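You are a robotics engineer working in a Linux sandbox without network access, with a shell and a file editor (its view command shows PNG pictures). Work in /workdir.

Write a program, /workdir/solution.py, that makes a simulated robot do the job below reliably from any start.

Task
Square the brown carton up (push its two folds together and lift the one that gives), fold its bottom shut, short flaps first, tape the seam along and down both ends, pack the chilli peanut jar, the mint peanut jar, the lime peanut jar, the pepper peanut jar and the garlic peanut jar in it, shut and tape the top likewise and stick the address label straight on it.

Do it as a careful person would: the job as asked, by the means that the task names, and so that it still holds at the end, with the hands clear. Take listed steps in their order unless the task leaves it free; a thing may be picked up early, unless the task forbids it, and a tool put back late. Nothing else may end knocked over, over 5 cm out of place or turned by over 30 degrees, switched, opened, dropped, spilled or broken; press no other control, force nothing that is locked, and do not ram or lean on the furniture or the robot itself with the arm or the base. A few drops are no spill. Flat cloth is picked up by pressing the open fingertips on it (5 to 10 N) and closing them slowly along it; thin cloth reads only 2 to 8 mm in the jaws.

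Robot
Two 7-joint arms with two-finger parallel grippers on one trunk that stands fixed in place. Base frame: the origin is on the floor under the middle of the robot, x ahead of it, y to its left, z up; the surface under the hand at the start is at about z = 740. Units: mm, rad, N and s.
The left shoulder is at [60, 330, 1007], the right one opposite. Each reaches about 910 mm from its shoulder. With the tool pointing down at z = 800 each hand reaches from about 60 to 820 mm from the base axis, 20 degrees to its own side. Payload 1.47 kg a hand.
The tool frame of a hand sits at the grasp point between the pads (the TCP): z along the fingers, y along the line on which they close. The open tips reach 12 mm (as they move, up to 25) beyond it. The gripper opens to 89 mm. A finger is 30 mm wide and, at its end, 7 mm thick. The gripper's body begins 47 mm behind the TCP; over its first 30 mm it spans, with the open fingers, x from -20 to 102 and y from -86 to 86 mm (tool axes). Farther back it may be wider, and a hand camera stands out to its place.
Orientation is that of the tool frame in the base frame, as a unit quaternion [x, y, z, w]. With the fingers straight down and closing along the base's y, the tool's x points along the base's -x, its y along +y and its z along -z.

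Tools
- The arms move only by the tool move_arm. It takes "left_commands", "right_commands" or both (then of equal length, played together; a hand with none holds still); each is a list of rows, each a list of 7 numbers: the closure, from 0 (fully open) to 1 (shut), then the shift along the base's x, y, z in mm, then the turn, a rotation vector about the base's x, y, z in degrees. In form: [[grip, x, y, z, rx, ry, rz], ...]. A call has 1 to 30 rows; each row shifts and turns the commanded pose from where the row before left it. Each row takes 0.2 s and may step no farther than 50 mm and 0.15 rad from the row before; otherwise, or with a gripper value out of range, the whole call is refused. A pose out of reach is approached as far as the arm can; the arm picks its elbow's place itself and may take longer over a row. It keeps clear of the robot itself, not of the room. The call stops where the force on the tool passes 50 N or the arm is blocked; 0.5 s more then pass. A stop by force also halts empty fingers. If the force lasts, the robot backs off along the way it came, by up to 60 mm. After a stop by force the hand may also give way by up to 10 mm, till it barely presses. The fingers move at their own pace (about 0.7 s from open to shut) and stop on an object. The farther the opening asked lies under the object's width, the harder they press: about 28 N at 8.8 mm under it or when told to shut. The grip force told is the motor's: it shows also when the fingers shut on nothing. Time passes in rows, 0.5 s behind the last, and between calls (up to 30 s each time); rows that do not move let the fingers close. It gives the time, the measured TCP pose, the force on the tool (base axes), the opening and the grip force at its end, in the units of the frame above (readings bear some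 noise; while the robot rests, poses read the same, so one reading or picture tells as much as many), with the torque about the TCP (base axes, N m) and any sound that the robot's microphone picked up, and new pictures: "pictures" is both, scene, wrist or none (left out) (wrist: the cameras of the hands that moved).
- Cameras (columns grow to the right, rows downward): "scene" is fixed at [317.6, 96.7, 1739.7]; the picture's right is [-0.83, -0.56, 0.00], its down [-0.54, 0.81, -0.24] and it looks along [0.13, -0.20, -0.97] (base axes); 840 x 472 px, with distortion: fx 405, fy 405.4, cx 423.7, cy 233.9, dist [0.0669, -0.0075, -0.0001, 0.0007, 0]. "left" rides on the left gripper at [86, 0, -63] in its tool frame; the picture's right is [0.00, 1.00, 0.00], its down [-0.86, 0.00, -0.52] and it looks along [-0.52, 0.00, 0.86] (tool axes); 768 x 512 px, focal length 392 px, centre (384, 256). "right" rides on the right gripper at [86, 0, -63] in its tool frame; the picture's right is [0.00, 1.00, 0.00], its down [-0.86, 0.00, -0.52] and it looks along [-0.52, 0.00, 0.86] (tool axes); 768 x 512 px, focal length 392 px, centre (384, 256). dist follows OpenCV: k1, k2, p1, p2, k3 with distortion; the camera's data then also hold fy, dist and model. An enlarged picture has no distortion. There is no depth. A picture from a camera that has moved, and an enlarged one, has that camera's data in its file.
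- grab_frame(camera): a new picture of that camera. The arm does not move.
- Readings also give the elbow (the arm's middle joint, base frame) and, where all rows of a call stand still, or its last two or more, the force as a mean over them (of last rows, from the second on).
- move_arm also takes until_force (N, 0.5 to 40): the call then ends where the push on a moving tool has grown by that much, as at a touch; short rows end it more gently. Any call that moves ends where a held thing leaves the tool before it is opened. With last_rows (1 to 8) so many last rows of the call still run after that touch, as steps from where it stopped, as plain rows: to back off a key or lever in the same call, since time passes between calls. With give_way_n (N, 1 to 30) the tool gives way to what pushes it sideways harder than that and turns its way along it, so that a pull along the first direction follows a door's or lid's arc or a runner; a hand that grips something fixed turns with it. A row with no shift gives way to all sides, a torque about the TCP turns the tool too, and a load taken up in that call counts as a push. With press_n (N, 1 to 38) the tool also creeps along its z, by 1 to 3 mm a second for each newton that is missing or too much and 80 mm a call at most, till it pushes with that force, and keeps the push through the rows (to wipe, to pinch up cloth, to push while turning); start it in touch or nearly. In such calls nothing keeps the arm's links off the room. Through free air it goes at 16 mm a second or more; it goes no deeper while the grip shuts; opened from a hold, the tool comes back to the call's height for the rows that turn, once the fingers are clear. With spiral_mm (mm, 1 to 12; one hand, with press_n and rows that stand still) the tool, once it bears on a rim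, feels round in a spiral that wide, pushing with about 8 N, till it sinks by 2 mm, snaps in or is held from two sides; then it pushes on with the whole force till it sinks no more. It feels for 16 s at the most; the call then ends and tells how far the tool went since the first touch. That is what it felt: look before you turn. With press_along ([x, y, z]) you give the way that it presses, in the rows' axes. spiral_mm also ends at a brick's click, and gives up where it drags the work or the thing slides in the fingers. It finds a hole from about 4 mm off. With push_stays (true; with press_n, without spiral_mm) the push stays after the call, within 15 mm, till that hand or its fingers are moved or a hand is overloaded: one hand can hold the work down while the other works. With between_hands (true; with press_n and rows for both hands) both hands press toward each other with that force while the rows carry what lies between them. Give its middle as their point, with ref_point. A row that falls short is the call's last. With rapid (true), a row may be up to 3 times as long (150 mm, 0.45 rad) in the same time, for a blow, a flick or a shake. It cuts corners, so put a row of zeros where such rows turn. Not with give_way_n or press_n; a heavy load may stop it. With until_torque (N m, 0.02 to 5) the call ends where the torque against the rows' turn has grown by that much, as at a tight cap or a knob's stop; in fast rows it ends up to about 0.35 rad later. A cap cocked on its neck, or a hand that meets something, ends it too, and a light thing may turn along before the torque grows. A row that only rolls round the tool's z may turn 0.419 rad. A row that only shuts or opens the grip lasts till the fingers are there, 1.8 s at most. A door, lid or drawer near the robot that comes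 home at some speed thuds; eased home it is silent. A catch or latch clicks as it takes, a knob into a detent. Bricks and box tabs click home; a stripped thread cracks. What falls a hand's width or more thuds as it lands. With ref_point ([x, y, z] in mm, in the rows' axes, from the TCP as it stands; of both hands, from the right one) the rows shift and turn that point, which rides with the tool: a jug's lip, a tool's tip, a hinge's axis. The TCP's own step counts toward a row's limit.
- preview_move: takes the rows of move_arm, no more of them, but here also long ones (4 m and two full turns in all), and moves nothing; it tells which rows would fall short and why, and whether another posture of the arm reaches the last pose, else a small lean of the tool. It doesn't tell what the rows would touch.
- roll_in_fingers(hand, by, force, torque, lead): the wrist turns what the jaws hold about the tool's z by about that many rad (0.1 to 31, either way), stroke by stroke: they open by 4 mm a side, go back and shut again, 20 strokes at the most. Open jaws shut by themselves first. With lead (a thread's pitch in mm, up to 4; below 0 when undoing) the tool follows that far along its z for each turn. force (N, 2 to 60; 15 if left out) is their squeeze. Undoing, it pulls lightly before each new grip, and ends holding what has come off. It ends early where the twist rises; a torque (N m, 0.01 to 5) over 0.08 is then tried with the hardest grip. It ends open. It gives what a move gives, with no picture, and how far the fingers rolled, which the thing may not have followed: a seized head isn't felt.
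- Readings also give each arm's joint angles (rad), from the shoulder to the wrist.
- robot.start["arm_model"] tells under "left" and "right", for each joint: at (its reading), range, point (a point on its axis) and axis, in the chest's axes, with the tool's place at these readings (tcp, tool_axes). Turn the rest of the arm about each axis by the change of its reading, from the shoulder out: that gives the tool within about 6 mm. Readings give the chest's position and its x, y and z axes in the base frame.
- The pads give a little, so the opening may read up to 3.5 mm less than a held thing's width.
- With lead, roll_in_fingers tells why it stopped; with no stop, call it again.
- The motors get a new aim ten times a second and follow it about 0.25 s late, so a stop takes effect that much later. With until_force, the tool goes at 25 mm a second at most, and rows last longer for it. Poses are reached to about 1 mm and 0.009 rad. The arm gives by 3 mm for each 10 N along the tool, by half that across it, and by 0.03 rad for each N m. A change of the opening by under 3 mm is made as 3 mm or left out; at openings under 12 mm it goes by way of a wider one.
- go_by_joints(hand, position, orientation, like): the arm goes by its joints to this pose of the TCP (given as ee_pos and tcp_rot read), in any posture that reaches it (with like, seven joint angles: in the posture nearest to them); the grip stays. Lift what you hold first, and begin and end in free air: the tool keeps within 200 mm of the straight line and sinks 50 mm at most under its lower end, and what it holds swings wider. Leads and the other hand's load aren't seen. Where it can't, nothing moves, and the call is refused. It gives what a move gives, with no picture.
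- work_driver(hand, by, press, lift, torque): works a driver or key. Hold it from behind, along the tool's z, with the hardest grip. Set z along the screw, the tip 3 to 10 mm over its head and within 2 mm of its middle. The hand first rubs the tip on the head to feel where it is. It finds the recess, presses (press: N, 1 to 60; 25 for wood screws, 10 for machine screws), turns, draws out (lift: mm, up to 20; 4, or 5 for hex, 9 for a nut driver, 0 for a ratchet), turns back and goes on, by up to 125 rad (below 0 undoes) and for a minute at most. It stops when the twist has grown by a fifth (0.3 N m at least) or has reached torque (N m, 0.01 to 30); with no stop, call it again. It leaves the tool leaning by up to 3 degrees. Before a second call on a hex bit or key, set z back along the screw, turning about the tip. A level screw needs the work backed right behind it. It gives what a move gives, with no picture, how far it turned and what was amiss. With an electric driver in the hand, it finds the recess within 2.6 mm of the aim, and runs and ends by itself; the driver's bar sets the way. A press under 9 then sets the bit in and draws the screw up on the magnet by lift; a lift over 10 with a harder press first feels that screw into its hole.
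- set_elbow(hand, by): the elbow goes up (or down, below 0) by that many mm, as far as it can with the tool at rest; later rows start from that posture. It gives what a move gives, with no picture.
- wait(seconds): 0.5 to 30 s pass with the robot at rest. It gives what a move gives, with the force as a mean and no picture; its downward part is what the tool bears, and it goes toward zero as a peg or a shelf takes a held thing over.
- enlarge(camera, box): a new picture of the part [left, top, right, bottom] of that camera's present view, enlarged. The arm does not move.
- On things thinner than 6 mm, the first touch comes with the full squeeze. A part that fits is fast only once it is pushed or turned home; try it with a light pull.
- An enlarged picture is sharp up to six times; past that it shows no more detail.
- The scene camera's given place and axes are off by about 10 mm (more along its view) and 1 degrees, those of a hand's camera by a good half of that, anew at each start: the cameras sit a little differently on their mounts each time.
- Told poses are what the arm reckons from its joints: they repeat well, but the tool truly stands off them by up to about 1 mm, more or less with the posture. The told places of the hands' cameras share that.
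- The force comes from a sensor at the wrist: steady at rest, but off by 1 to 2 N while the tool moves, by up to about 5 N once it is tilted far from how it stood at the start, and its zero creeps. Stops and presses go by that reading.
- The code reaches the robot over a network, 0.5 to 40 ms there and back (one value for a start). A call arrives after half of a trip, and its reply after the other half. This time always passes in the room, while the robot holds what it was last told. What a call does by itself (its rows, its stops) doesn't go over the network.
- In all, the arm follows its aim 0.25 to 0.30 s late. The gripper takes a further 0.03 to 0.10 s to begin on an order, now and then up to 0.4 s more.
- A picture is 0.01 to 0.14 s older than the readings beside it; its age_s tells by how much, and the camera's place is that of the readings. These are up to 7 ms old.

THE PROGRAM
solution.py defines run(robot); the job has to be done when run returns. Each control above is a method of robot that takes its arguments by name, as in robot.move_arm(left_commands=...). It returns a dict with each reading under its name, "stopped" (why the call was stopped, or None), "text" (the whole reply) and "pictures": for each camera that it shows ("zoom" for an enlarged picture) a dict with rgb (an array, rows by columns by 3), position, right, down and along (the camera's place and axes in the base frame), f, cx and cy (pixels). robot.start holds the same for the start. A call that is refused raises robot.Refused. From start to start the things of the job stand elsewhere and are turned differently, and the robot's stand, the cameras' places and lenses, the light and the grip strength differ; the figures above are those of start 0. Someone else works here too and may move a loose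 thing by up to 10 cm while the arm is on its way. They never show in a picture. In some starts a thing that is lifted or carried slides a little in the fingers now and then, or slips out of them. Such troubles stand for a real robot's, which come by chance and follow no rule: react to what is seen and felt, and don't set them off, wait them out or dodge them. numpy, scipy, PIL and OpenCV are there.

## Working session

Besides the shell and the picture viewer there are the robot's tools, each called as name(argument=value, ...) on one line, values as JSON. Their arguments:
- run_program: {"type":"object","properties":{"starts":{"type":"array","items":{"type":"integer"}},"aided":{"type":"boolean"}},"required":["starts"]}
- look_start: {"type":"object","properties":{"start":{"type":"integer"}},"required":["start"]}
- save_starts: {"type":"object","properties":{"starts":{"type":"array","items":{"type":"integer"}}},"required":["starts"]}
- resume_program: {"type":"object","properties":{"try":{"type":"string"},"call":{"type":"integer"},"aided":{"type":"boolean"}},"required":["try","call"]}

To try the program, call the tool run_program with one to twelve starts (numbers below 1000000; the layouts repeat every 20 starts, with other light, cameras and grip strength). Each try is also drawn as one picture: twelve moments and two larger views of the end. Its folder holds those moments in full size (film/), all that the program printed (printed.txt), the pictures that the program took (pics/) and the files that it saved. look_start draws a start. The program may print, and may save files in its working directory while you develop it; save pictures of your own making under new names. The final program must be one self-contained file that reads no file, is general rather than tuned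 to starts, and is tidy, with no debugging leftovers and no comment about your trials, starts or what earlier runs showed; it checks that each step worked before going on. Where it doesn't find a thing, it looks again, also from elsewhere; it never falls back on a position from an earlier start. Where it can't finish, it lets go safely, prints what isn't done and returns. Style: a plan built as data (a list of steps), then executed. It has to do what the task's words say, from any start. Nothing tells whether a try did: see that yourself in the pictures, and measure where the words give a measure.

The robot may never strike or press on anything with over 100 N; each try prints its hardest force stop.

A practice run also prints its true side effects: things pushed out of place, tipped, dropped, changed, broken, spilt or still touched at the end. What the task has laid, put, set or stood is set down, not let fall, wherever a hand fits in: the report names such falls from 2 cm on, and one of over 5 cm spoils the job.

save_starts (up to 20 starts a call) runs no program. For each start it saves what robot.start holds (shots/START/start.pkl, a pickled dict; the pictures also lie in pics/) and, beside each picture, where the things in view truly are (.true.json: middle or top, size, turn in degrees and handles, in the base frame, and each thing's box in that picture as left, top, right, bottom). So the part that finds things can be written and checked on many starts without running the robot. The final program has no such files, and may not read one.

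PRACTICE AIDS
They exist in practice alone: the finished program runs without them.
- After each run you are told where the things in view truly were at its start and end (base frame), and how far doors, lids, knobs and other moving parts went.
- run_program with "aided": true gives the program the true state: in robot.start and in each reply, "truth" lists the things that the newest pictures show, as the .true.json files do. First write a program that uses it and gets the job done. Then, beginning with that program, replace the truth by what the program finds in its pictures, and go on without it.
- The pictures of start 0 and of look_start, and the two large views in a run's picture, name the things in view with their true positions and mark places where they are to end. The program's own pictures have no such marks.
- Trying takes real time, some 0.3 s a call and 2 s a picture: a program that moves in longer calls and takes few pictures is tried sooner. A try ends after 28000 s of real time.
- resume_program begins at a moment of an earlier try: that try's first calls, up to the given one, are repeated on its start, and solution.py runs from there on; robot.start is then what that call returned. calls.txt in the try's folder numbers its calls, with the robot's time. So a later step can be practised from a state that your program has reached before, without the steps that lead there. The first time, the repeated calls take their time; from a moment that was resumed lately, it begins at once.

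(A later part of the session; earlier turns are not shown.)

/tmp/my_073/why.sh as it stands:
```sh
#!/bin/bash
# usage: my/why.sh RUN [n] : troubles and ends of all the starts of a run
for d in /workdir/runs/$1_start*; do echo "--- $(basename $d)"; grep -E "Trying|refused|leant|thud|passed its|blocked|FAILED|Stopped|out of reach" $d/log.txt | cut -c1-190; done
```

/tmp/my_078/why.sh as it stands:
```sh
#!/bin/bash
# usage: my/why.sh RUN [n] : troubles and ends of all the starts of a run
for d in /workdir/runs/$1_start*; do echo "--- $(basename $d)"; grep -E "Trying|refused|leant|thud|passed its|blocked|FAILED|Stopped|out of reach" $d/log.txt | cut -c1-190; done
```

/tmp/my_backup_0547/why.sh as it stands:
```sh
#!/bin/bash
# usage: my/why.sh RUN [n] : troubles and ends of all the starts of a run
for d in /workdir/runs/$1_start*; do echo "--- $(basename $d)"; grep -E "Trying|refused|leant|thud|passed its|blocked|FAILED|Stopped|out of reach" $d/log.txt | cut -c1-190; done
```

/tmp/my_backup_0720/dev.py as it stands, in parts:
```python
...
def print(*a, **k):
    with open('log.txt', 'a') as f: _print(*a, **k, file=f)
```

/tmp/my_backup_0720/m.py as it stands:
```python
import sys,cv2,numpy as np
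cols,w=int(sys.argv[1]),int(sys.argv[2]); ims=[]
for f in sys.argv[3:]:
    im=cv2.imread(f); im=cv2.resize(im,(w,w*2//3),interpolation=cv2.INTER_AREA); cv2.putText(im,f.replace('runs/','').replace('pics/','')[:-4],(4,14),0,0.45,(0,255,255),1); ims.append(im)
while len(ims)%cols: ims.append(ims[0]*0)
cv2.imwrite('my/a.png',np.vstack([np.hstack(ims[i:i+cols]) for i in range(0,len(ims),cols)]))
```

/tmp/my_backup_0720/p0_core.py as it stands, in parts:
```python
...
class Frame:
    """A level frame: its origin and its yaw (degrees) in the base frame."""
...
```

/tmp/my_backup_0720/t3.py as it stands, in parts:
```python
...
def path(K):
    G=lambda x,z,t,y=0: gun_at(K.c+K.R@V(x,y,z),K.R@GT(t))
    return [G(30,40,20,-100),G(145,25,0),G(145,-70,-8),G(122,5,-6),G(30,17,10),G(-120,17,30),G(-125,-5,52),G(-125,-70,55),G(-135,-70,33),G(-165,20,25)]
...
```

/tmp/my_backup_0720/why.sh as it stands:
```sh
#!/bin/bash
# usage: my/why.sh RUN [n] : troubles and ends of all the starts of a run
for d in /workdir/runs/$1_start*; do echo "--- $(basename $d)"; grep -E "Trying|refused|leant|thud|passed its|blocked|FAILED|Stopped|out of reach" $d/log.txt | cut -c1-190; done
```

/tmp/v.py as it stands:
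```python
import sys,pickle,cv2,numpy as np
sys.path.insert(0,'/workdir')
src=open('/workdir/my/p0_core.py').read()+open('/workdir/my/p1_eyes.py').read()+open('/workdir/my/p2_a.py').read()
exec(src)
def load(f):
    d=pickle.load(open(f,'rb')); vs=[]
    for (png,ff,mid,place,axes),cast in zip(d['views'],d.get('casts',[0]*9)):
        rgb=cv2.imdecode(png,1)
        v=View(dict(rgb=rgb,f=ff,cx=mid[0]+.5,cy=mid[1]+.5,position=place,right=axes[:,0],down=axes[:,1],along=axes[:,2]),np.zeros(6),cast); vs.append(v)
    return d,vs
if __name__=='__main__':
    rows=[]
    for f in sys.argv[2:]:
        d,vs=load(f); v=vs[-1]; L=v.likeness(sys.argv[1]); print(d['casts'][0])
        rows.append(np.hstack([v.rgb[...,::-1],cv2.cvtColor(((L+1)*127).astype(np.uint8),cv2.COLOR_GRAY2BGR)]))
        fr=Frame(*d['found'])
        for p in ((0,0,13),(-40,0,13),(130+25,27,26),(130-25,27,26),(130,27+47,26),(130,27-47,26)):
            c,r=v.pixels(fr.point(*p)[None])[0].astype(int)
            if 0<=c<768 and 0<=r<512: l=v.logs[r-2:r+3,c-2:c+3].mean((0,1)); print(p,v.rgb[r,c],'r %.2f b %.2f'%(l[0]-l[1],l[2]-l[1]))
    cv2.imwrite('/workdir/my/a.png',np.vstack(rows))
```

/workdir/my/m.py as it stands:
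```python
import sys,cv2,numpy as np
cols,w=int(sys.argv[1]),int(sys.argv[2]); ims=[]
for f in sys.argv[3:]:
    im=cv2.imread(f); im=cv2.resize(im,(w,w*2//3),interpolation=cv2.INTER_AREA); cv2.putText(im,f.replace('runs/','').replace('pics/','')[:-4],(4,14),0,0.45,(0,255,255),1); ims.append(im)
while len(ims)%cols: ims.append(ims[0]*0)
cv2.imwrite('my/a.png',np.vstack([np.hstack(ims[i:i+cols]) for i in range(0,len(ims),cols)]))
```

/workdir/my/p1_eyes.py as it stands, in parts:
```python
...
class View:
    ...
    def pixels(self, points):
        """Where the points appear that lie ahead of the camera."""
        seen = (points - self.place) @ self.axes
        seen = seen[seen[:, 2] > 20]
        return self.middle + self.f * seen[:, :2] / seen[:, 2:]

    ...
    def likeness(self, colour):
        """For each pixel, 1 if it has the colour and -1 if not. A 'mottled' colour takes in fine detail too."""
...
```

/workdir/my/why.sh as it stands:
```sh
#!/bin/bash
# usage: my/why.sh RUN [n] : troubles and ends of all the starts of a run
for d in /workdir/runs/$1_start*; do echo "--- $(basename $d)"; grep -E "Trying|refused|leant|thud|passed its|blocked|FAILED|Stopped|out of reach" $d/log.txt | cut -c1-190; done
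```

```bash
cd /workdir; my/why.sh 093; for s in 15 255 237; do echo "--- $s"; grep -v " see .* jar" runs/093_start$s/log.txt | grep -B8 -A2 FAILED | cut -c1-200;  grep " see .* jar" runs/093_start$s/log.txt | tail -5| cut -c1-200; tail -22 runs/093_start$s/calls.txt | head -12 | tr '\n' ';'; done
```

```text
--- 093_start15
FAILED pack the lime peanut jar | the lime jar is not to be seen
Stopped: the lime jar is not to be seen.
   [279 move_arm] left hand out of reach, approached as far as the arm can: row 12 (row 12: the arm is stretched; short by 3.0 mm and 0.0 rad)
--- 093_start205
Trying again: the tape gun has slipped out of the fingers.
   [130 move_arm] heard: thud | stopped in row 30 (right hand): the held thing left the tool
Trying again: the tape gun has slipped out of the fingers.
FAILED take the tape gun | the tape gun is not to be seen
Stopped: the tape gun is not to be seen.
   [145 move_arm] right hand out of reach, approached as far as the arm can: row 12 (row 12: the arm is stretched; short by 7.0 mm and 0.0 rad)
--- 093_start208
   [275 go_by_joints] heard: thud | stopped (left hand): the held thing left the tool
Trying again: the pepper jar has slipped out of the fingers.
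   refused it found no way there; nothing moved [0.65, 0.61, 0.45, 1.15, -0.57, 1.39, -1.7]
   [309 move_arm] heard: thud | stopped in row 7 (left hand): the held thing left the tool
Trying again: the garlic jar has slipped out of the fingers.
Trying again: something is in the way of the fingers.
Trying again: something is in the way of the fingers.
FAILED pack the garlic peanut jar | something is in the way of the fingers
Stopped: something is in the way of the fingers.
--- 093_start236
   refused it found no way there; nothing moved [0.65, 0.6, 0.45, 1.16, -0.57, 1.4, -1.67]
--- 093_start237
Trying again: the mint jar has slipped out of the fingers.
FAILED pack the mint peanut jar | the mint jar is not to be seen
Stopped: the mint jar is not to be seen.
   [273 move_arm] left hand out of reach, approached as far as the arm can: row 7 (row 7: the arm is stretched; short by 11.0 mm and 0.0 rad)
--- 093_start255
FAILED pack the mint peanut jar | the mint jar is not to be seen
Stopped: the mint jar is not to be seen.
   [262 move_arm] left hand out of reach, approached as far as the arm can: row 6 (row 6: the arm is stretched; short by 7.0 mm and 0.0 rad)
--- 093_start256
   refused it found no way there; nothing moved [0.65, 0.61, 0.45, 1.15, -0.57, 1.38, -1.72]
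--- 093_start6
--- 15
   [244 move_arm] stopped in row 13 (left hand): touch
[244] touch l p[ 436.8 -140.3  794.6] F[ 0.3 -0.7  1. ] w51.6
== 13 pack the mint peanut jar 248 t 458 [0.5, 0.29, 0.45, 1.62, -0.13, 1.05, 0.01] [-0.13, -0.31, 0.0, 2.18, 0.07, 1.15, -0.5]
   facing lime -172 14
[256] lifted 18.7 l p[463.1 165.5 817.6] F[-0.   0.  -1.1] w51.9
[259] see carton [ 451.2 -180.7  838. ] -71.8 fit 0.95 moved 43 err [42.8 -0.   0. ] 0.2 0.6s
   [263 move_arm] stopped in row 3 (left hand): touch
[263] touch l p[ 440.3 -128.5  852.3] F[  2.1  -2.2 -35.7] w52.8
FAILED pack the lime peanut jar | the lime jar is not to be seen
[273]  l p[ 485.6 -120.9 1136.9] F[  1.9  -2.6 -35.7] w59.7 r p[ 474.9 -369.7 1037.7] F[ 0.7 -0.3 -0.2] w56.1
   q [0.42, 0.35, 0.46, 1.22, -0.04, 1.34, -0.41] [-0.13, -0.31, 0.0, 2.18, 0.07, 1.14, -0.5]
[253] see garlic jar [555. 166. 750.] 0.0 fit 0.81 moved 2 err [-2.  0.  0.] 0.0 0.0s
[267] see lime jar [ 434.6 -118.5  748. ] -71.8 fit 0.33 moved 2 err [ -8.5  -1.8 -75. ] 0.0 0.0s
[269] see lime jar [ 442.6 -122.5  748. ] -71.8 fit 0.37 moved 7 err [ -2.2   4.5 -75. ] 0.0 0.0s
[271] see lime jar [ 453.6 -124.5  748. ] -71.8 fit 0.39 moved 18 err [  3.2  14.3 -75. ] 0.0 0.0s
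[273] see lime jar [ 418.6 -112.5  748. ] -71.8 fit 0.40 moved 19 err [-19.2 -15.2 -75. ] 0.0 0.0s
258 477.1 s go_by_joints;259 477.1 s grab_frame;260 478.9 s move_arm;261 482.3 s move_arm;262 483.3 s wait;263 484.4 s move_arm;264 485.4 s move_arm;265 486.2 s move_arm;266 488.4 s move_arm;267 488.4 s grab_frame;268 490.0 s move_arm;269 490.1 s grab_frame;--- 255
   [227 move_arm] stopped in row 13 (left hand): touch
[227] touch l p[ 452.9 -207.9  795.1] F[-0.2 -0.4  0.6] w51.6
== 12 pack the chilli peanut jar 231 t 428 [0.61, 0.49, 0.37, 1.36, 0.0, 1.06, 2.56] [-0.15, -0.31, 0.02, 2.18, 0.08, 1.15, -0.5]
   facing mint -126 9.6
[239] lifted 18.8 l p[417.2  72.6 818. ] F[-0.   0.2 -1.5] w52.0
[242] see carton [ 451. -209.  838.] -72.0 fit 0.76 moved 74 err [71.  -1.6  0. ] 0.0 0.5s
   [246 move_arm] stopped in row 2 (left hand): touch
[246] touch l p[ 457.8 -214.4  856.3] F[  2.4  -4.1 -32.3] w52.0
FAILED pack the mint peanut jar | the mint jar is not to be seen
[256]  l p[ 504.6 -208.  1135.6] F[  3.9  -5.3 -34.4] w60.1 r p[ 474.8 -369.1 1038.6] F[ 0.1  0.3 -0.1] w56.0
   q [0.7, 0.7, 0.4, 0.69, -0.24, 1.45, -0.04] [-0.15, -0.31, 0.02, 2.18, 0.08, 1.15, -0.5]
[236] see garlic jar [442.  56. 750.] 0.0 fit 0.00 moved 156 err [-115. -110.    0.] 0.0 0.0s
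[250] see mint jar [ 448.8 -210.1  748. ] -72.0 fit 0.29 moved 5 err [ -5.6  -7.8 -75. ] 0.0 0.0s
[252] see mint jar [ 461.8 -210.1  748. ] -72.0 fit 0.34 moved 8 err [ -1.6   4.5 -75. ] 0.0 0.0s
[254] see mint jar [ 449.8 -212.1  748. ] -72.0 fit 0.35 moved 6 err [ -3.4  -7.5 -75. ] 0.0 0.0s
[256] see mint jar [ 433.8 -206.1  748. ] -72.0 fit 0.33 moved 20 err [-14.  -20.9 -75. ] 0.0 0.0s
241 448.6 s go_by_joints;242 448.6 s grab_frame;243 450.7 s move_arm;244 454.1 s move_arm;245 455.1 s wait;246 456.1 s move_arm;247 457.0 s move_arm;248 457.8 s move_arm;249 460.0 s move_arm;250 460.0 s grab_frame;251 461.2 s move_arm;252 461.2 s grab_frame;--- 237
[240] lifted 16.5 l p[390.1 125.  818.3] F[-0.1  0.1 -0.8] w51.6
   [241 move_arm] stopped in row 5 (left hand): the held thing left the tool
Trying again: the mint jar has slipped out of the fingers.
   facing mint -17 14
[250] lifted 16.9 l p[390.  124.6 818.4] F[ 0.  -0.9 -1.7] w51.6
[253] see carton [ 452.4 -200.   838. ] -70.8 fit 0.76 moved 66 err [62.6  0.   0. ] 1.2 0.5s
   [257 move_arm] stopped in row 2 (left hand): touch
[257] touch l p[ 458.4 -204.4  856.8] F[  3.2  -5.7 -33.5] w51.1
FAILED pack the mint peanut jar | the mint jar is not to be seen
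[267]  l p[ 505.  -199.7 1137.5] F[  3.5  -6.5 -34.8] w59.5 r p[ 475.1 -369.  1038.1] F[-0.4 -0.1  0.1] w55.9
   q [0.67, 0.65, 0.4, 0.78, -0.24, 1.41, -0.01] [-0.13, -0.31, 0.0, 2.18, 0.07, 1.15, -0.5]
[247] see garlic jar [445.  56. 750.] 0.0 fit 0.00 moved 156 err [-112. -110.    0.] 0.0 0.0s
[261] see mint jar [ 458.2 -199.   748. ] -70.8 fit 0.32 moved 3 err [ -3.7   1.5 -75. ] 0.0 0.0s
[263] see mint jar [ 457.2 -206.   748. ] -70.8 fit 0.35 moved 7 err [  2.6  -1.7 -75. ] 0.0 0.0s
[265] see mint jar [ 455.2 -209.   748. ] -70.8 fit 0.36 moved 10 err [  4.8  -4.6 -75. ] 0.0 0.0s
[267] see mint jar [ 453.2 -201.   748. ] -70.8 fit 0.38 moved 3 err [ -3.4  -3.9 -75. ] 0.0 0.0s
252 466.3 s go_by_joints;253 466.4 s grab_frame;254 468.6 s move_arm;255 471.9 s move_arm;256 473.0 s wait;257 474.0 s move_arm;258 474.9 s move_arm;259 475.7 s move_arm;260 478.7 s move_arm;261 478.7 s grab_frame;262 479.9 s move_arm;263 480.0 s grab_frame;
```

```bash
cd /workdir; cat > /tmp/v2.py <<'E'
exec(open('/tmp/v.py').read().split("if __name")[0])
rows=[]
for f in sys.argv[2:]:
    d,vs=load(f); v=vs[-1]; L=v.likeness(sys.argv[1]); im=v.rgb[...,::-1].copy()
    for key,col in (('found',(0,0,255)),('true',(0,255,0))):
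        if not d[key]: continue
        fr=Frame(*d[key])
        for _,pts in d['shape'][1]:
            px=v.pixels(fr.origin+pts@fr.R.T)
            if len(px)>2: cv2.polylines(im,[cv2.convexHull(px.astype(np.float32)).astype(np.int32)],True,col,2)
    rows.append(cv2.resize(np.vstack([im,cv2.cvtColor(((L+1)*127).astype(np.uint8),cv2.COLOR_GRAY2BGR)]),None,fx=.6,fy=.6,interpolation=cv2.INTER_AREA))
cv2.imwrite('/workdir/my/a.png',np.hstack(rows))
E
python3 /tmp/v2.py brown runs/093_start15/see_259_carton.pkl runs/093_start255/see_242_carton.pkl runs/093_start237/see_253_carton.pkl; cp my/a.png my/b.png; echo; grep -v " see .* jar \[" runs/093_start208/log.txt | sed -n '/\[309/,$p' | cut -c1-220;  grep "see fallen" runs/093_start208/log.txt | tail -8; sed -n '/== 4 /,$p' runs/093_start205/log.txt | cut -c1-200; ls runs/093_start205/pics/*.png | tail -8; ls runs/093_start208/pics/*.png | tail -8
```

```text
   [309 move_arm] heard: thud | stopped in row 7 (left hand): the held thing left the tool
Trying again: the garlic jar has slipped out of the fingers.
   facing garlic 25 14
      truly {'centre': [645.0, 170.0, 766.0], 'yaw': -44.0, 'tilt': 90, 'foot_top_z': [736.0, 796.0]}
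      truly {'centre': [645.0, 170.0, 766.0], 'yaw': -44.0, 'tilt': 90, 'foot_top_z': [736.0, 796.0]}
   grip (41.0, -8, -15) -32.6767456745292
      truly {'centre': [645.0, 170.0, 766.0], 'yaw': -44.0, 'tilt': 90, 'foot_top_z': [736.0, 796.0]}
   [330 move_arm] stopped in row 12 (left hand): touch
Trying again: something is in the way of the fingers.
   facing garlic 25 14
      truly {'centre': [645.0, 170.0, 766.0], 'yaw': -44.0, 'tilt': 90, 'foot_top_z': [736.0, 796.0]}
      truly {'centre': [645.0, 170.0, 766.0], 'yaw': -44.0, 'tilt': 90, 'foot_top_z': [736.0, 796.0]}
   grip (41.0, -8, -15) -32.899994844124464
      truly {'centre': [645.0, 170.0, 766.0], 'yaw': -44.0, 'tilt': 90, 'foot_top_z': [736.0, 796.0]}
   [352 move_arm] stopped in row 13 (left hand): touch
Trying again: something is in the way of the fingers.
   facing garlic 25 14
      truly {'centre': [645.0, 170.0, 766.0], 'yaw': -44.0, 'tilt': 90, 'foot_top_z': [736.0, 796.0]}
      truly {'centre': [645.0, 170.0, 766.0], 'yaw': -44.0, 'tilt': 90, 'foot_top_z': [736.0, 796.0]}
   grip (41.0, -8, -15) -32.82839119651229
      truly {'centre': [645.0, 170.0, 766.0], 'yaw': -44.0, 'tilt': 90, 'foot_top_z': [736.0, 796.0]}
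   [375 move_arm] stopped in row 13 (left hand): touch
FAILED pack the garlic peanut jar | something is in the way of the fingers
[376]  l p[646.3 170.2 897.2] F[ 0.2  0.5 -0.4] w61.6 r p[ 475.8 -370.4 1038.4] F[ 0.6 -0.   0.1] w56.0
   q [-0.0, 0.5, 0.42, 1.65, -0.52, 1.01, -1.62] [-0.14, -0.31, 0.02, 2.18, 0.07, 1.14, -0.51]
   [379] carton [347, -176, 792] yaw 110 tilt 90  Bt=1 Ft=1 Lt=0 Rt=-1 Bw=92 Lw=88
Stopped: something is in the way of the fingers.
Not done: pack the garlic peanut jar; square the carton for shutting its top; fold its top shut; take the tape gun; tape its top; put the tape gun back; check the tape on its top; peel the address label off its feeder; s
[325] see fallen garlic jar [662.9 158.  745. ] -84.0 fit -0.12 moved 258 err [ 17.9 -12.    0. ] -84.0 5.9s
[329] see fallen garlic jar [641.4 163.7 745. ] -129.6 fit 0.44 moved 3 err [7.1 1.4 0. ] 1.0 0.4s
[347] see fallen garlic jar [642.  166.7 745. ] -131.2 fit 0.82 moved 159 err [-3.  -3.3  0. ] -131.2 5.7s
[347] see fallen garlic jar [668.2 167.7 745. ] -50.4 fit -0.25 moved 255 err [23.2 -2.3  0. ] -50.4 5.6s
[351] see fallen garlic jar [641.4 163.9 745. ] -129.5 fit 0.45 moved 3 err [6.9 1.3 0. ] 1.7 0.4s
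[369] see fallen garlic jar [642.8 166.1 745. ] -130.2 fit 0.84 moved 160 err [-2.2 -3.9  0. ] -130.2 6.4s
[369] see fallen garlic jar [661.  163.1 745. ] -85.5 fit -0.01 moved 253 err [16.  -6.9  0. ] -85.5 6.1s
[374] see fallen garlic jar [641.6 163.7 745. ] -129.9 fit 0.42 moved 3 err [7.  1.4 0. ] 0.2 0.5s
== 4 fold its bottom shut 94 t 185 [0.31, 0.25, 0.57, 1.87, -0.24, 0.8, -1.28] [-0.04, -0.3, -0.14, 2.03, 0.43, 1.36, 1.97]
[98] see tape gun [ 368.6 -552.7  769. ] 4.7 fit 0.88 moved 3 err [-2.5 -0.4  0. ] -0.3 0.8s
[102] gun r p[ 413.3 -549.1  840.3] F[-0.2 -0.  -4.1] w22.1
   [103 move_arm] stopped in row 19 (right hand): the held thing left the tool
Trying again: the tape gun has slipped out of the fingers.
[106] see tape gun [ 615.8 -586.5  769. ] 111.4 fit 0.91 moved 153 err [-0.8 -0.6  0. ] 0.4 22.3s
[110] see tape gun [ 614.7 -585.7  769. ] 111.0 fit 0.96 moved 1 err [0.4 0.2 0. ] -0.0 0.9s
[116] gun down r p[ 413.2 -549.5  771.6] F[-1.1 -0.5 -0.9] w22.1
[121] see tape gun [ 368.9 -553.6  769. ] 4.2 fit 0.94 moved 100 err [-0.1 -0.6  0. ] 0.2 22.7s
[125] see tape gun [ 366.8 -552.7  769. ] 4.2 fit 0.89 moved 2 err [-2.2  0.5  0. ] 0.2 1.5s
[129] gun r p[ 410.8 -549.4  840. ] F[-0.3  0.1 -4.2] w22.1
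   [130 move_arm] heard: thud | stopped in row 30 (right hand): the held thing left the tool
Trying again: the tape gun has slipped out of the fingers.
[133] see tape gun [ 637.6 -331.9  769. ] -109.7 fit -0.98 moved 272 err [281.3 201.  -77. ] -113.7 26.7s
[135] see tape gun [ 526.9 -367.3  769. ] -58.0 fit -0.95 moved 187 err [168.4 173.4 -77. ] -62.0 23.2s
[137] see tape gun [ 524.1 -369.5  769. ] -56.5 fit -0.96 moved 184 err [165.4 171.4 -77. ] -60.5 26.4s
[139] see tape gun [ 641.1 -332.2  769. ] -111.0 fit -0.97 moved 274 err [284.8 200.4 -77. ] -115.0 26.5s
FAILED take the tape gun | the tape gun is not to be seen
[139]  l p[ 458.  -103.4  968. ] F[-0.8  0.7  4.5] w0.0 r p[ 535.  -544.1 1223.2] F[-0.3  0.4  0.2] w0.0
   q [0.31, 0.24, 0.57, 1.87, -0.24, 0.8, -1.28] [-0.39, 0.01, -0.11, 1.38, 0.15, 1.47, -0.48]
   [142] carton [581, -79, 886] yaw 136 tilt 90 in [514, -149, 931]  Bb=87 Fb=87 Lb=90 Rb=90 Rt=1 Bw=92 Lw=88 Rw=88
Stopped: the tape gun is not to be seen.
   [145 move_arm] right hand out of reach, approached as far as the arm can: row 12 (row 12: the arm is stretched; short by 7.0 mm and 0.0 rad)
Not done: take the tape gun; tape its bottom; put the tape gun back; check the tape on its bottom; turn it over; draw it near the jars; make room for packing; pack the chilli peanut jar; pack the mint
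runs/093_start205/pics/154_right.png
runs/093_start205/pics/163_right.png
runs/093_start205/pics/166_right.png
runs/093_start205/pics/169_right.png
runs/093_start205/pics/172_right.png
runs/093_start205/pics/173_left.png
runs/093_start205/pics/175_right.png
runs/093_start205/pics/176_scene.png
runs/093_start208/pics/409_left.png
runs/093_start208/pics/411_left.png
runs/093_start208/pics/414_left.png
runs/093_start208/pics/416_left.png
runs/093_start208/pics/422_left.png
runs/093_start208/pics/425_left.png
runs/093_start208/pics/426_right.png
runs/093_start208/pics/427_scene.png
```

View /workdir/my/b.png

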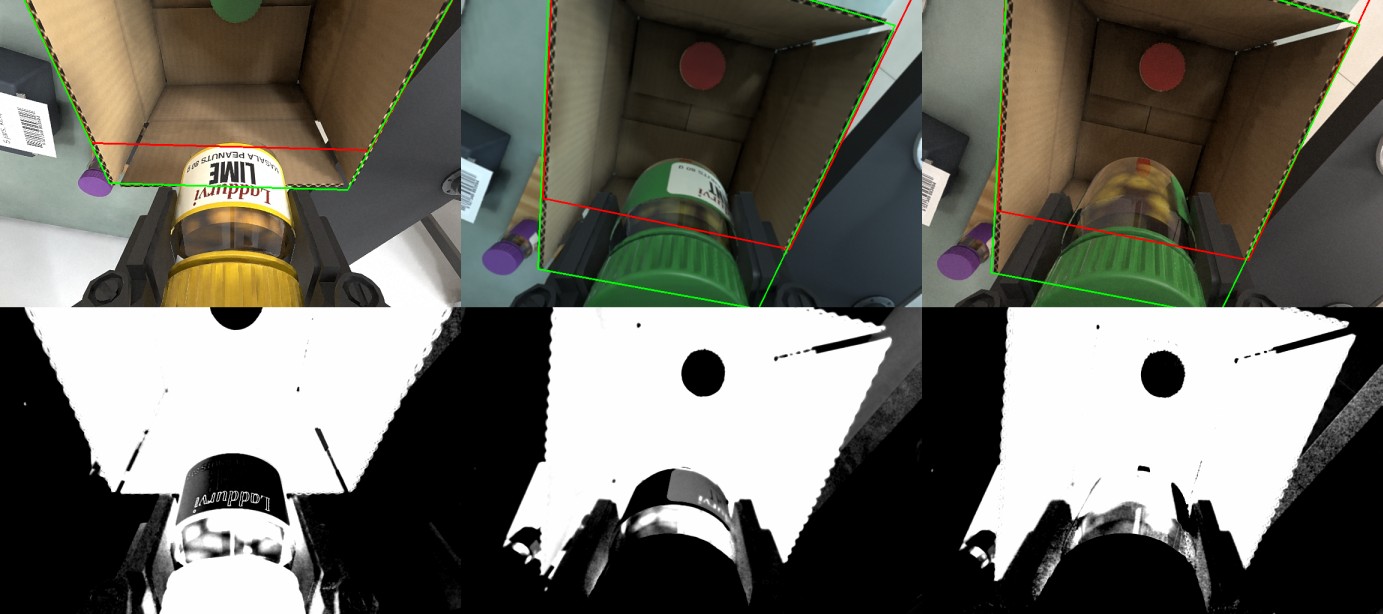

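```bash
cd /workdir; python3 my/m.py 3 620 runs/093_start205/pics/{163_right,172_right,176_scene}.png runs/093_start208/pics/{422_left,426_right,427_scene}.png; grep -H "see carton" runs/07*/log.txt runs/08*/log.txt runs/09*/log.txt | awk '{for(i=1;i<=NF;i++) if($i=="moved" && $(i+1)>20) print}' | cut -c1-140
```

```text
runs/093_start15/log.txt:[259] see carton [ 451.2 -180.7  838. ] -71.8 fit 0.95 moved 43 err [42.8 -0.   0. ] 0.2 0.6s
runs/093_start237/log.txt:[253] see carton [ 452.4 -200.   838. ] -70.8 fit 0.76 moved 66 err [62.6  0.   0. ] 1.2 0.5s
runs/093_start255/log.txt:[242] see carton [ 451. -209.  838.] -72.0 fit 0.76 moved 74 err [71.  -1.6  0. ] 0.0 0.5s
```

View /workdir/my/a.png

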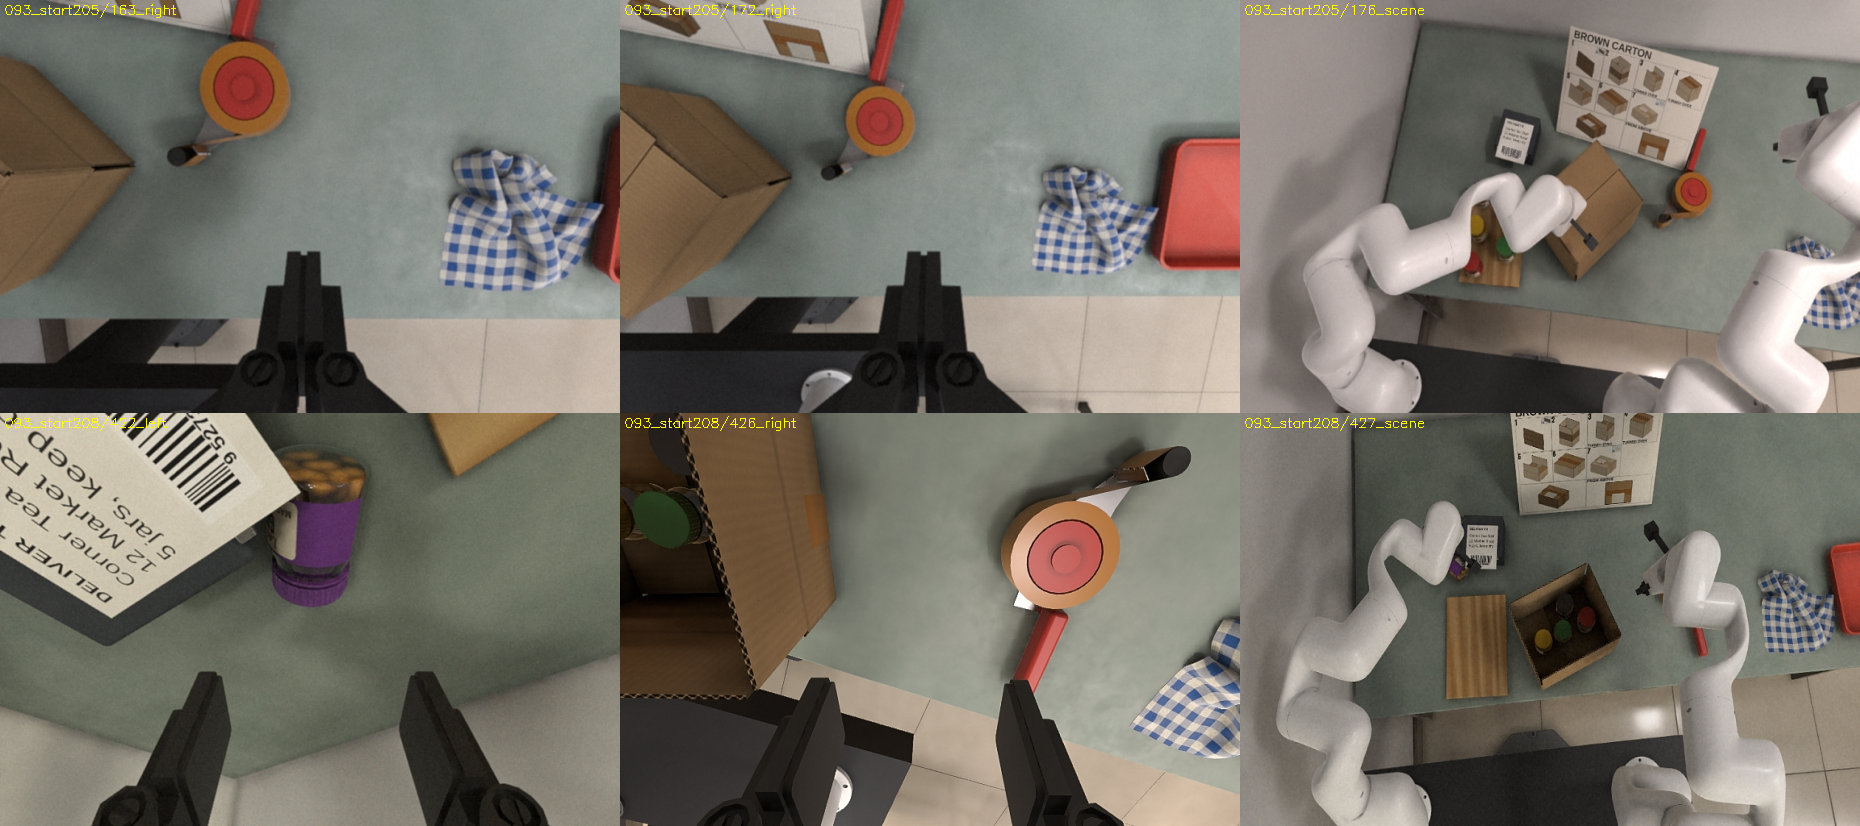

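```bash
cd /workdir; cat > /tmp/slips.py <<'E'
import glob,re,json,os
n=0;ns=0
for d in sorted(glob.glob('runs/0[6-9]*_start*')+glob.glob('runs/1*_start*')):
    if not os.path.exists(d+'/log.txt'): continue
    L=open(d+'/log.txt').read().splitlines(); S={s['n']:s for s in map(json.loads,open(d+'/states.jsonl'))}
    if len(S)>200: n+=1
    hit=0
    for i,l in enumerate(L):
        m=re.match(r'Trying again: the (.*) has sl',l)
        if not m: continue
        p=[x for x in L[:i] if re.match(r'\s*\[\d+',x)][-1]; k=int(re.match(r'\s*\[(\d+)',p).group(1)); h='right' if 'gun' in l else 'left'; hit=1
        after=[x for x in L[i+1:] if ('see '+m.group(1) in x or 'truly' in x or x.startswith(('==','FAILED')))]
        res=''
        for x in after:
            if 'truly' in x: res='FALLEN '+x.split('centre\':')[1][:40]; break
            if x.startswith(('==','FAILED')): res=x[:60]; break
            if float(re.search(r'fit (\S+)',x).group(1))>0.5: res=re.sub(r'.*?\] see [a-z ]*','',x).split('err')[0]; break
        print(d[5:].replace('start',''),m.group(1),S[k]['call'][:4],[round(v) for v in S[k][h+'_ee_pos']],res)
    ns+=hit
print(n,ns)
E
python3 /tmp/slips.py
```

```text
071_33 mint jar go_b [434, 22, 1024] [427.  63. 750.] 0.0 fit 0.85 moved 6 
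071_33 lime jar move [398, 148, 1019] FAILED pack the lime peanut jar | the lime jar is not to be 
072_46 mint jar move [397, 79, 977] [395.  79. 750.] 0.0 fit 0.81 moved 1 
073_16 pepper jar move [510, 76, 990] [508.  75. 750.] 0.0 fit 0.61 moved 2 
073_42 pepper jar move [509, 66, 1005] FAILED pack the pepper peanut jar | the pepper jar is not to
076_45 chilli jar move [620, 354, 845] FALLEN  [599.0, 329.0, 766.0], 'yaw': 135.0, 't
078_42 pepper jar move [542, 299, 808] [541. 299. 740.] 8.0 fit 0.75 moved 1 
079_23 tape gun move [478, -487, 1089] FAILED take the tape gun | the tape gun is not to be seen
079_25 chilli jar move [360, 168, 1017] [363. 167. 750.] 0.0 fit 0.69 moved 2 
079_28 tape gun move [449, -532, 830] [ 394.6 -529.9  769. ] 4.8 fit 0.91 moved 12 
079_28 tape gun move [439, -526, 936] [ 368.4 -591.7  769. ] 6.1 fit 0.91 moved 67 
079_29 mint jar move [422, 70, 1018] [426.  71. 750.] 0.0 fit 0.85 moved 4 
079_41 garlic jar go_b [570, 162, 1019] [571. 161. 750.] 0.0 fit 0.82 moved 1 
084_19 chilli jar move [370, 166, 982] [371. 167. 750.] 0.0 fit 0.68 moved 1 
084_25 chilli jar move [360, 169, 946] [363. 168. 750.] 0.0 fit 0.69 moved 2 
084_25 lime jar move [395, 145, 1018] [398. 144. 750.] 0.0 fit 0.84 moved 2 
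093_205 tape gun move [540, -553, 848] [ 615.8 -586.5  769. ] 111.4 fit 0.91 moved 153 
093_205 tape gun move [589, -505, 1012] FAILED take the tape gun | the tape gun is not to be seen
093_208 pepper jar go_b [484, 50, 1024] [483.  54. 750.] 0.0 fit 0.69 moved 19 
093_208 garlic jar move [532, 160, 1018] FALLEN  [645.0, 170.0, 766.0], 'yaw': -44.0, 't
093_237 mint jar move [389, 125, 932] [390. 125. 750.] 0.0 fit 0.83 moved 0 
52 16
```

```bash
cd /workdir; ls runs/079_start23/pics/*.png | tail -7 | tr '\n' ' '; f=($(ls runs/079_start23/pics/*.png | tail -7)); python3 my/m.py 3 620 ${f[0]} ${f[3]} ${f[6]}; ls -d runs/08[0-3]*; tail -5 runs/082_start16/log.txt | cut -c1-200; grep -h -A12 "^def run" runs/083_start16/solution.py | tail -30 | cut -c1-160; cat my/kin.py | grep -n "WORLD" -A6 | head -20
```

```text
runs/080_start16
runs/081_start16
runs/082_start16
runs/083_start16
[15] see tape gun [ 412.2 -450.8  769. ] -22.7 fit -0.97 moved 102 err [218.8 128.6   0. ] -142.7 14.2s
[17] see tape gun [ 410.7 -451.8  769. ] -22.1 fit -0.97 moved 101 err [218.7 130.4   0. ] -142.1 13.3s
[19] see tape gun [ 409.2 -469.3  769. ] -14.4 fit -0.96 moved 83 err [204.2 140.5   0. ] -134.4 13.6s
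FAILED the tape gun is not to be seen
  TRUE False {'centre': [570.0, -504.0, 769.0], 'yaw': 120.0, 'tilt': 0, 'foot_top_z': [740.0, 798.0], 'handles': [[633.0, -576.0, 769.0]]}
def run(robot):
    job = Job(robot)
    for k, step in enumerate(PLAN):
        try:
            perform(job, step)
        except (Failed, robot.Refused) as trouble:
            print('Stopped: %s.' % trouble)
            let_go(job)
            print('Not done: %s.' % '; '.join(later.goal for later in PLAN[k:]))
            return
    print('The carton is packed, taped and labelled.')
import json, time as _time
np.set_printoptions(precision=1, suppress=True, linewidth=200)
--
def run(robot):
    drops(robot, {'mounts': {'left': [0.7054516690422779, -5.270737676905201, 7.814611971225752, -0.1813561178610769, 0.0770032748177198, -0.0647046582133796], 
65:WORLD={'table':((650,-400,640),(355,950,100),np.eye(3)),'board':((460,120,745),(135,95,5),np.eye(3)),'feeder':((705,95,777),(65,85,38),np.eye(3)),
66-       'leaflet':((797,-220,872),(4,210,141),_l),'trunk':((40,0,640),(140,470,100),np.eye(3)),'wall':((500,590,1000),(1000,100,1000),np.eye(3)),'gun':((500,-530,770),(160,75,32),np.eye(3)),'mast':((-90,0,1200),(30,35,500),np.eye(3))}
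67-def clear(h,q,width=0,extra={},minlink=1,maxlink=8):
68-    P,r,L=seg_pts(caps(h,q,width)); k=(L>=minlink)&(L<=maxlink); P,r,L=P[k],r[k],L[k]; out={}
69:    for n,(c,hf,R) in {**WORLD,**extra}.items():
70-        d=box_dist(P,c,hf,R)-r; i=d.argmin(); out[n]=(round(d[i]),int(L[i]))
71-    return out
72-def self_clear(h,q,width=0):
73-    P,r,L=seg_pts(caps(h,q,width)); D=np.linalg.norm(P[:,None]-P[None],axis=2)-r[:,None]-r[None]
74-    m=((L[:,None]<=1)&(L[None]>=4))|((L[:,None]<=3)&(L[None]>=7))|((L[:,None]==4)&(L[None]>=7))
75-    return D[m].min()ls: cannot access 'runs/079_start23/pics/*.png': No such file or directory
ls: cannot access 'runs/079_start23/pics/*.png': No such file or directory
Traceback (most recent call last):
  File "/workdir/my/m.py", line 6, in <module>
    cv2.imwrite('my/a.png',np.vstack([np.hstack(ims[i:i+cols]) for i in range(0,len(ims),cols)]))
                           ~~~~~~~~~^^^^^^^^^^^^^^^^^^^^^^^^^^^^^^^^^^^^^^^^^^^^^^^^^^^^^^^^^^^^
ValueError: need at least one array to concatenate
```

View /workdir/my/a.png

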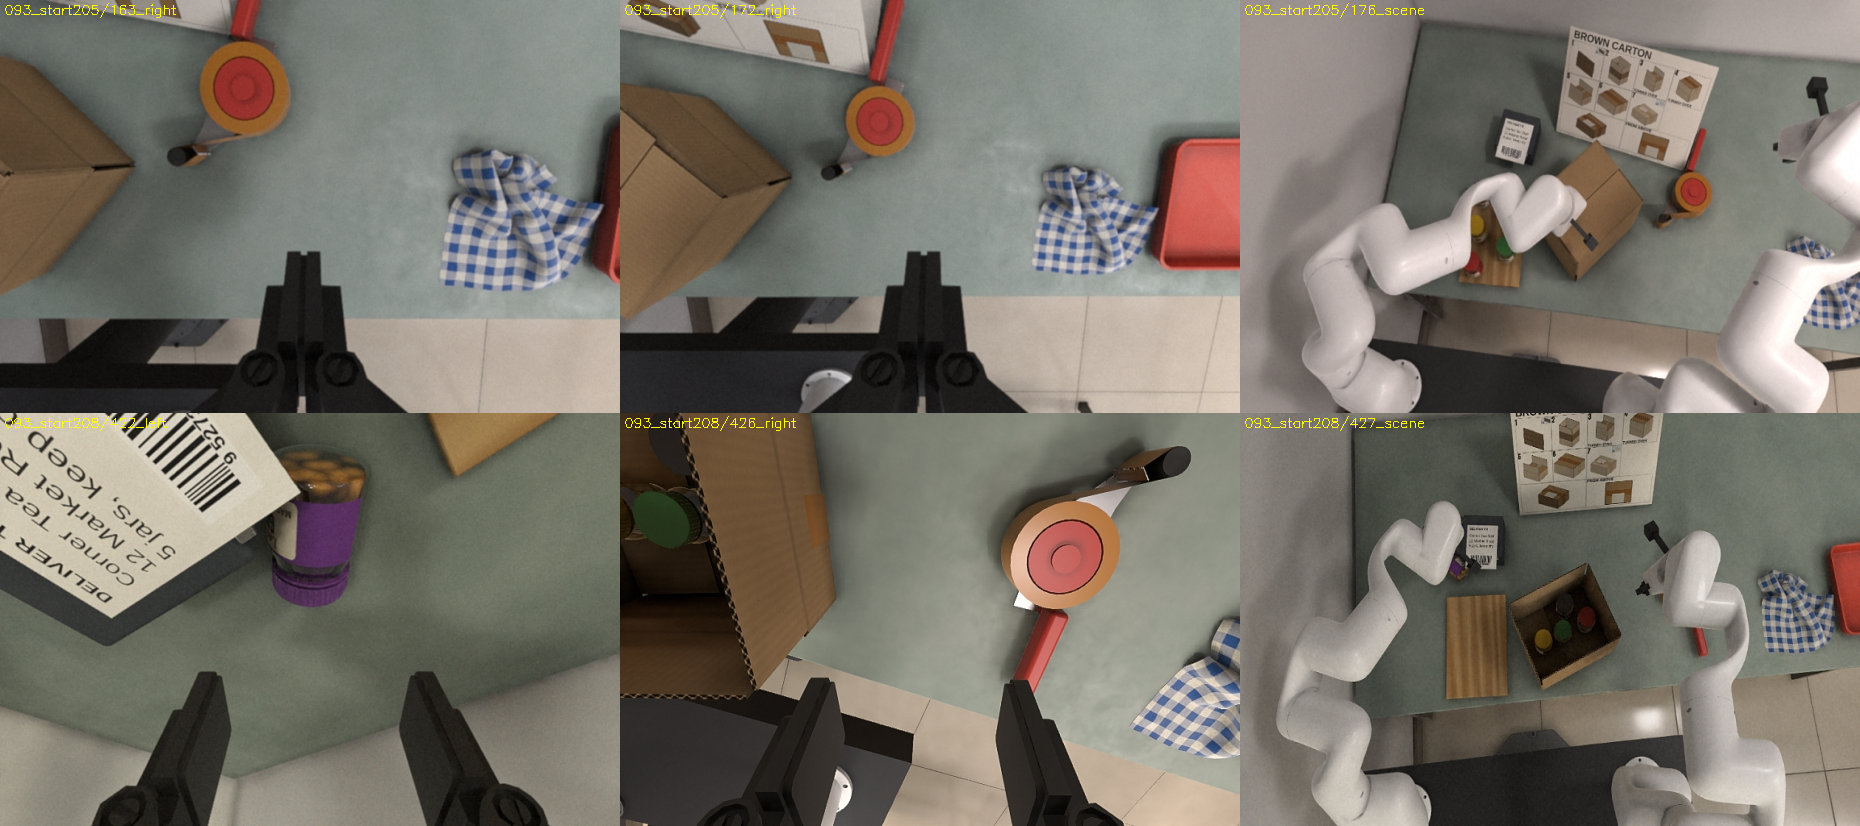

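```bash
cd /workdir; cat > /tmp/v3.py <<'E'
import sys,pickle,cv2,numpy as np
ims=[cv2.resize(cv2.imdecode(pickle.load(open(f,'rb'))['views'][-1][0],1)[...,::-1],None,fx=.75,fy=.75,interpolation=cv2.INTER_AREA) for f in sys.argv[1:]]
cv2.imwrite('/workdir/my/a.png',np.hstack(ims))
E
python3 /tmp/v3.py runs/079_start23/see_102_tape.pkl runs/083_start16/see_072_tape.pkl runs/080_start16/see_019_tape.pkl; grep -h -E "TRUE|drop" runs/08[0-3]*/log.txt | cut -c1-170; grep -A26 "^def drops" runs/083_start16/solution.py | cut -c1-200
```

```text
  TRUE False {'centre': [434.0, -464.0, 789.0], 'yaw': -24.0, 'tilt': 90, 'foot_top_z': [676.0, 903.0], 'handles': [[349.0, -426.0, 772.0]]}
  TRUE False {'centre': [434.0, -464.0, 789.0], 'yaw': -24.0, 'tilt': 90, 'foot_top_z': [676.0, 903.0], 'handles': [[349.0, -426.0, 772.0]]}
  TRUE True {'centre': [545.0, -527.0, 769.0], 'yaw': 39.0, 'tilt': 0, 'foot_top_z': [740.0, 798.0], 'handles': [[484.0, -600.0, 769.0]]}
  TRUE False {'centre': [504.0, -535.0, 769.0], 'yaw': 0.0, 'tilt': 0, 'foot_top_z': [740.0, 798.0], 'handles': [[410.0, -552.0, 769.0]]}
  TRUE True {'centre': [528.0, -500.0, 769.0], 'yaw': 106.0, 'tilt': 0, 'foot_top_z': [740.0, 798.0], 'handles': [[570.0, -585.0, 769.0]]}
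  TRUE True {'centre': [528.0, -500.0, 769.0], 'yaw': 106.0, 'tilt': 0, 'foot_top_z': [740.0, 798.0], 'handles': [[570.0, -585.0, 769.0]]}
  TRUE True {'centre': [570.0, -504.0, 769.0], 'yaw': 120.0, 'tilt': 0, 'foot_top_z': [740.0, 798.0], 'handles': [[633.0, -576.0, 769.0]]}
  TRUE False {'centre': [570.0, -504.0, 769.0], 'yaw': 120.0, 'tilt': 0, 'foot_top_z': [740.0, 798.0], 'handles': [[633.0, -576.0, 769.0]]}
  TRUE True {'centre': [527.0, -521.0, 769.0], 'yaw': 101.0, 'tilt': 0, 'foot_top_z': [740.0, 798.0], 'handles': [[562.0, -609.0, 769.0]]}
  TRUE False {'centre': [505.0, -534.0, 769.0], 'yaw': 0.0, 'tilt': 0, 'foot_top_z': [740.0, 798.0], 'handles': [[411.0, -552.0, 769.0]]}
  TRUE True {'centre': [597.0, -520.0, 769.0], 'yaw': 146.0, 'tilt': 0, 'foot_top_z': [740.0, 798.0], 'handles': [[684.0, -559.0, 769.0]]}
  TRUE False {'centre': [505.0, -535.0, 769.0], 'yaw': 0.0, 'tilt': 0, 'foot_top_z': [740.0, 798.0], 'handles': [[412.0, -552.0, 769.0]]}
  TRUE False {'centre': [541.0, -489.0, 962.0], 'yaw': 132.0, 'tilt': 33, 'foot_top_z': [858.0, 1067.0], 'handles': [[610.0, -541.0, 1003.0]]}
  TRUE False {'centre': [541.0, -489.0, 962.0], 'yaw': 132.0, 'tilt': 33, 'foot_top_z': [858.0, 1067.0], 'handles': [[610.0, -541.0, 1003.0]]}
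def drops(robot, state, rows):
    job = Job(robot, state=state); arms = job.arms
    for k in rows:
        arms.swing('right', over_gun(job.gun, 200, 0), POSTURES['over gun'])
        gun = job.close_in(GUN, job.gun, lambda frame: dict(right=[over_gun(frame, 110, 54)]))
        grasp_gun(arms, over_gun(gun, 0, 54)); job.gun_home = gun
        arms.move('right', over_gun(gun, 70, 0), step=8)
        track = arms.spell_out({'right': [*gun_way(job.carton), roller_at(job.carton, 60, 57, -20), roller_at(job.carton, 5, 35, -15)]}, 25, 5.5)['right']
        print('DROP', k, 'of', len(track), track[k].p)
        arms.holds['right'] = None
        arms.go(right=track[:k] + [p.opened(30) for p in (track + track[-1:] * 3)[k:k + 3]], rest=3)
        tell(job)
        try: bring_gun_home(job)
        except Failed as e: print('FAILED', e); tell(job); return
        tell(job)
def run(robot):
    drops(robot, {'mounts': {'left': [0.7054516690422779, -5.270737676905201, 7.814611971225752, -0.1813561178610769, 0.0770032748177198, -0.0647046582133796], 'right': [-3.8993309915210297, -5.029233
```

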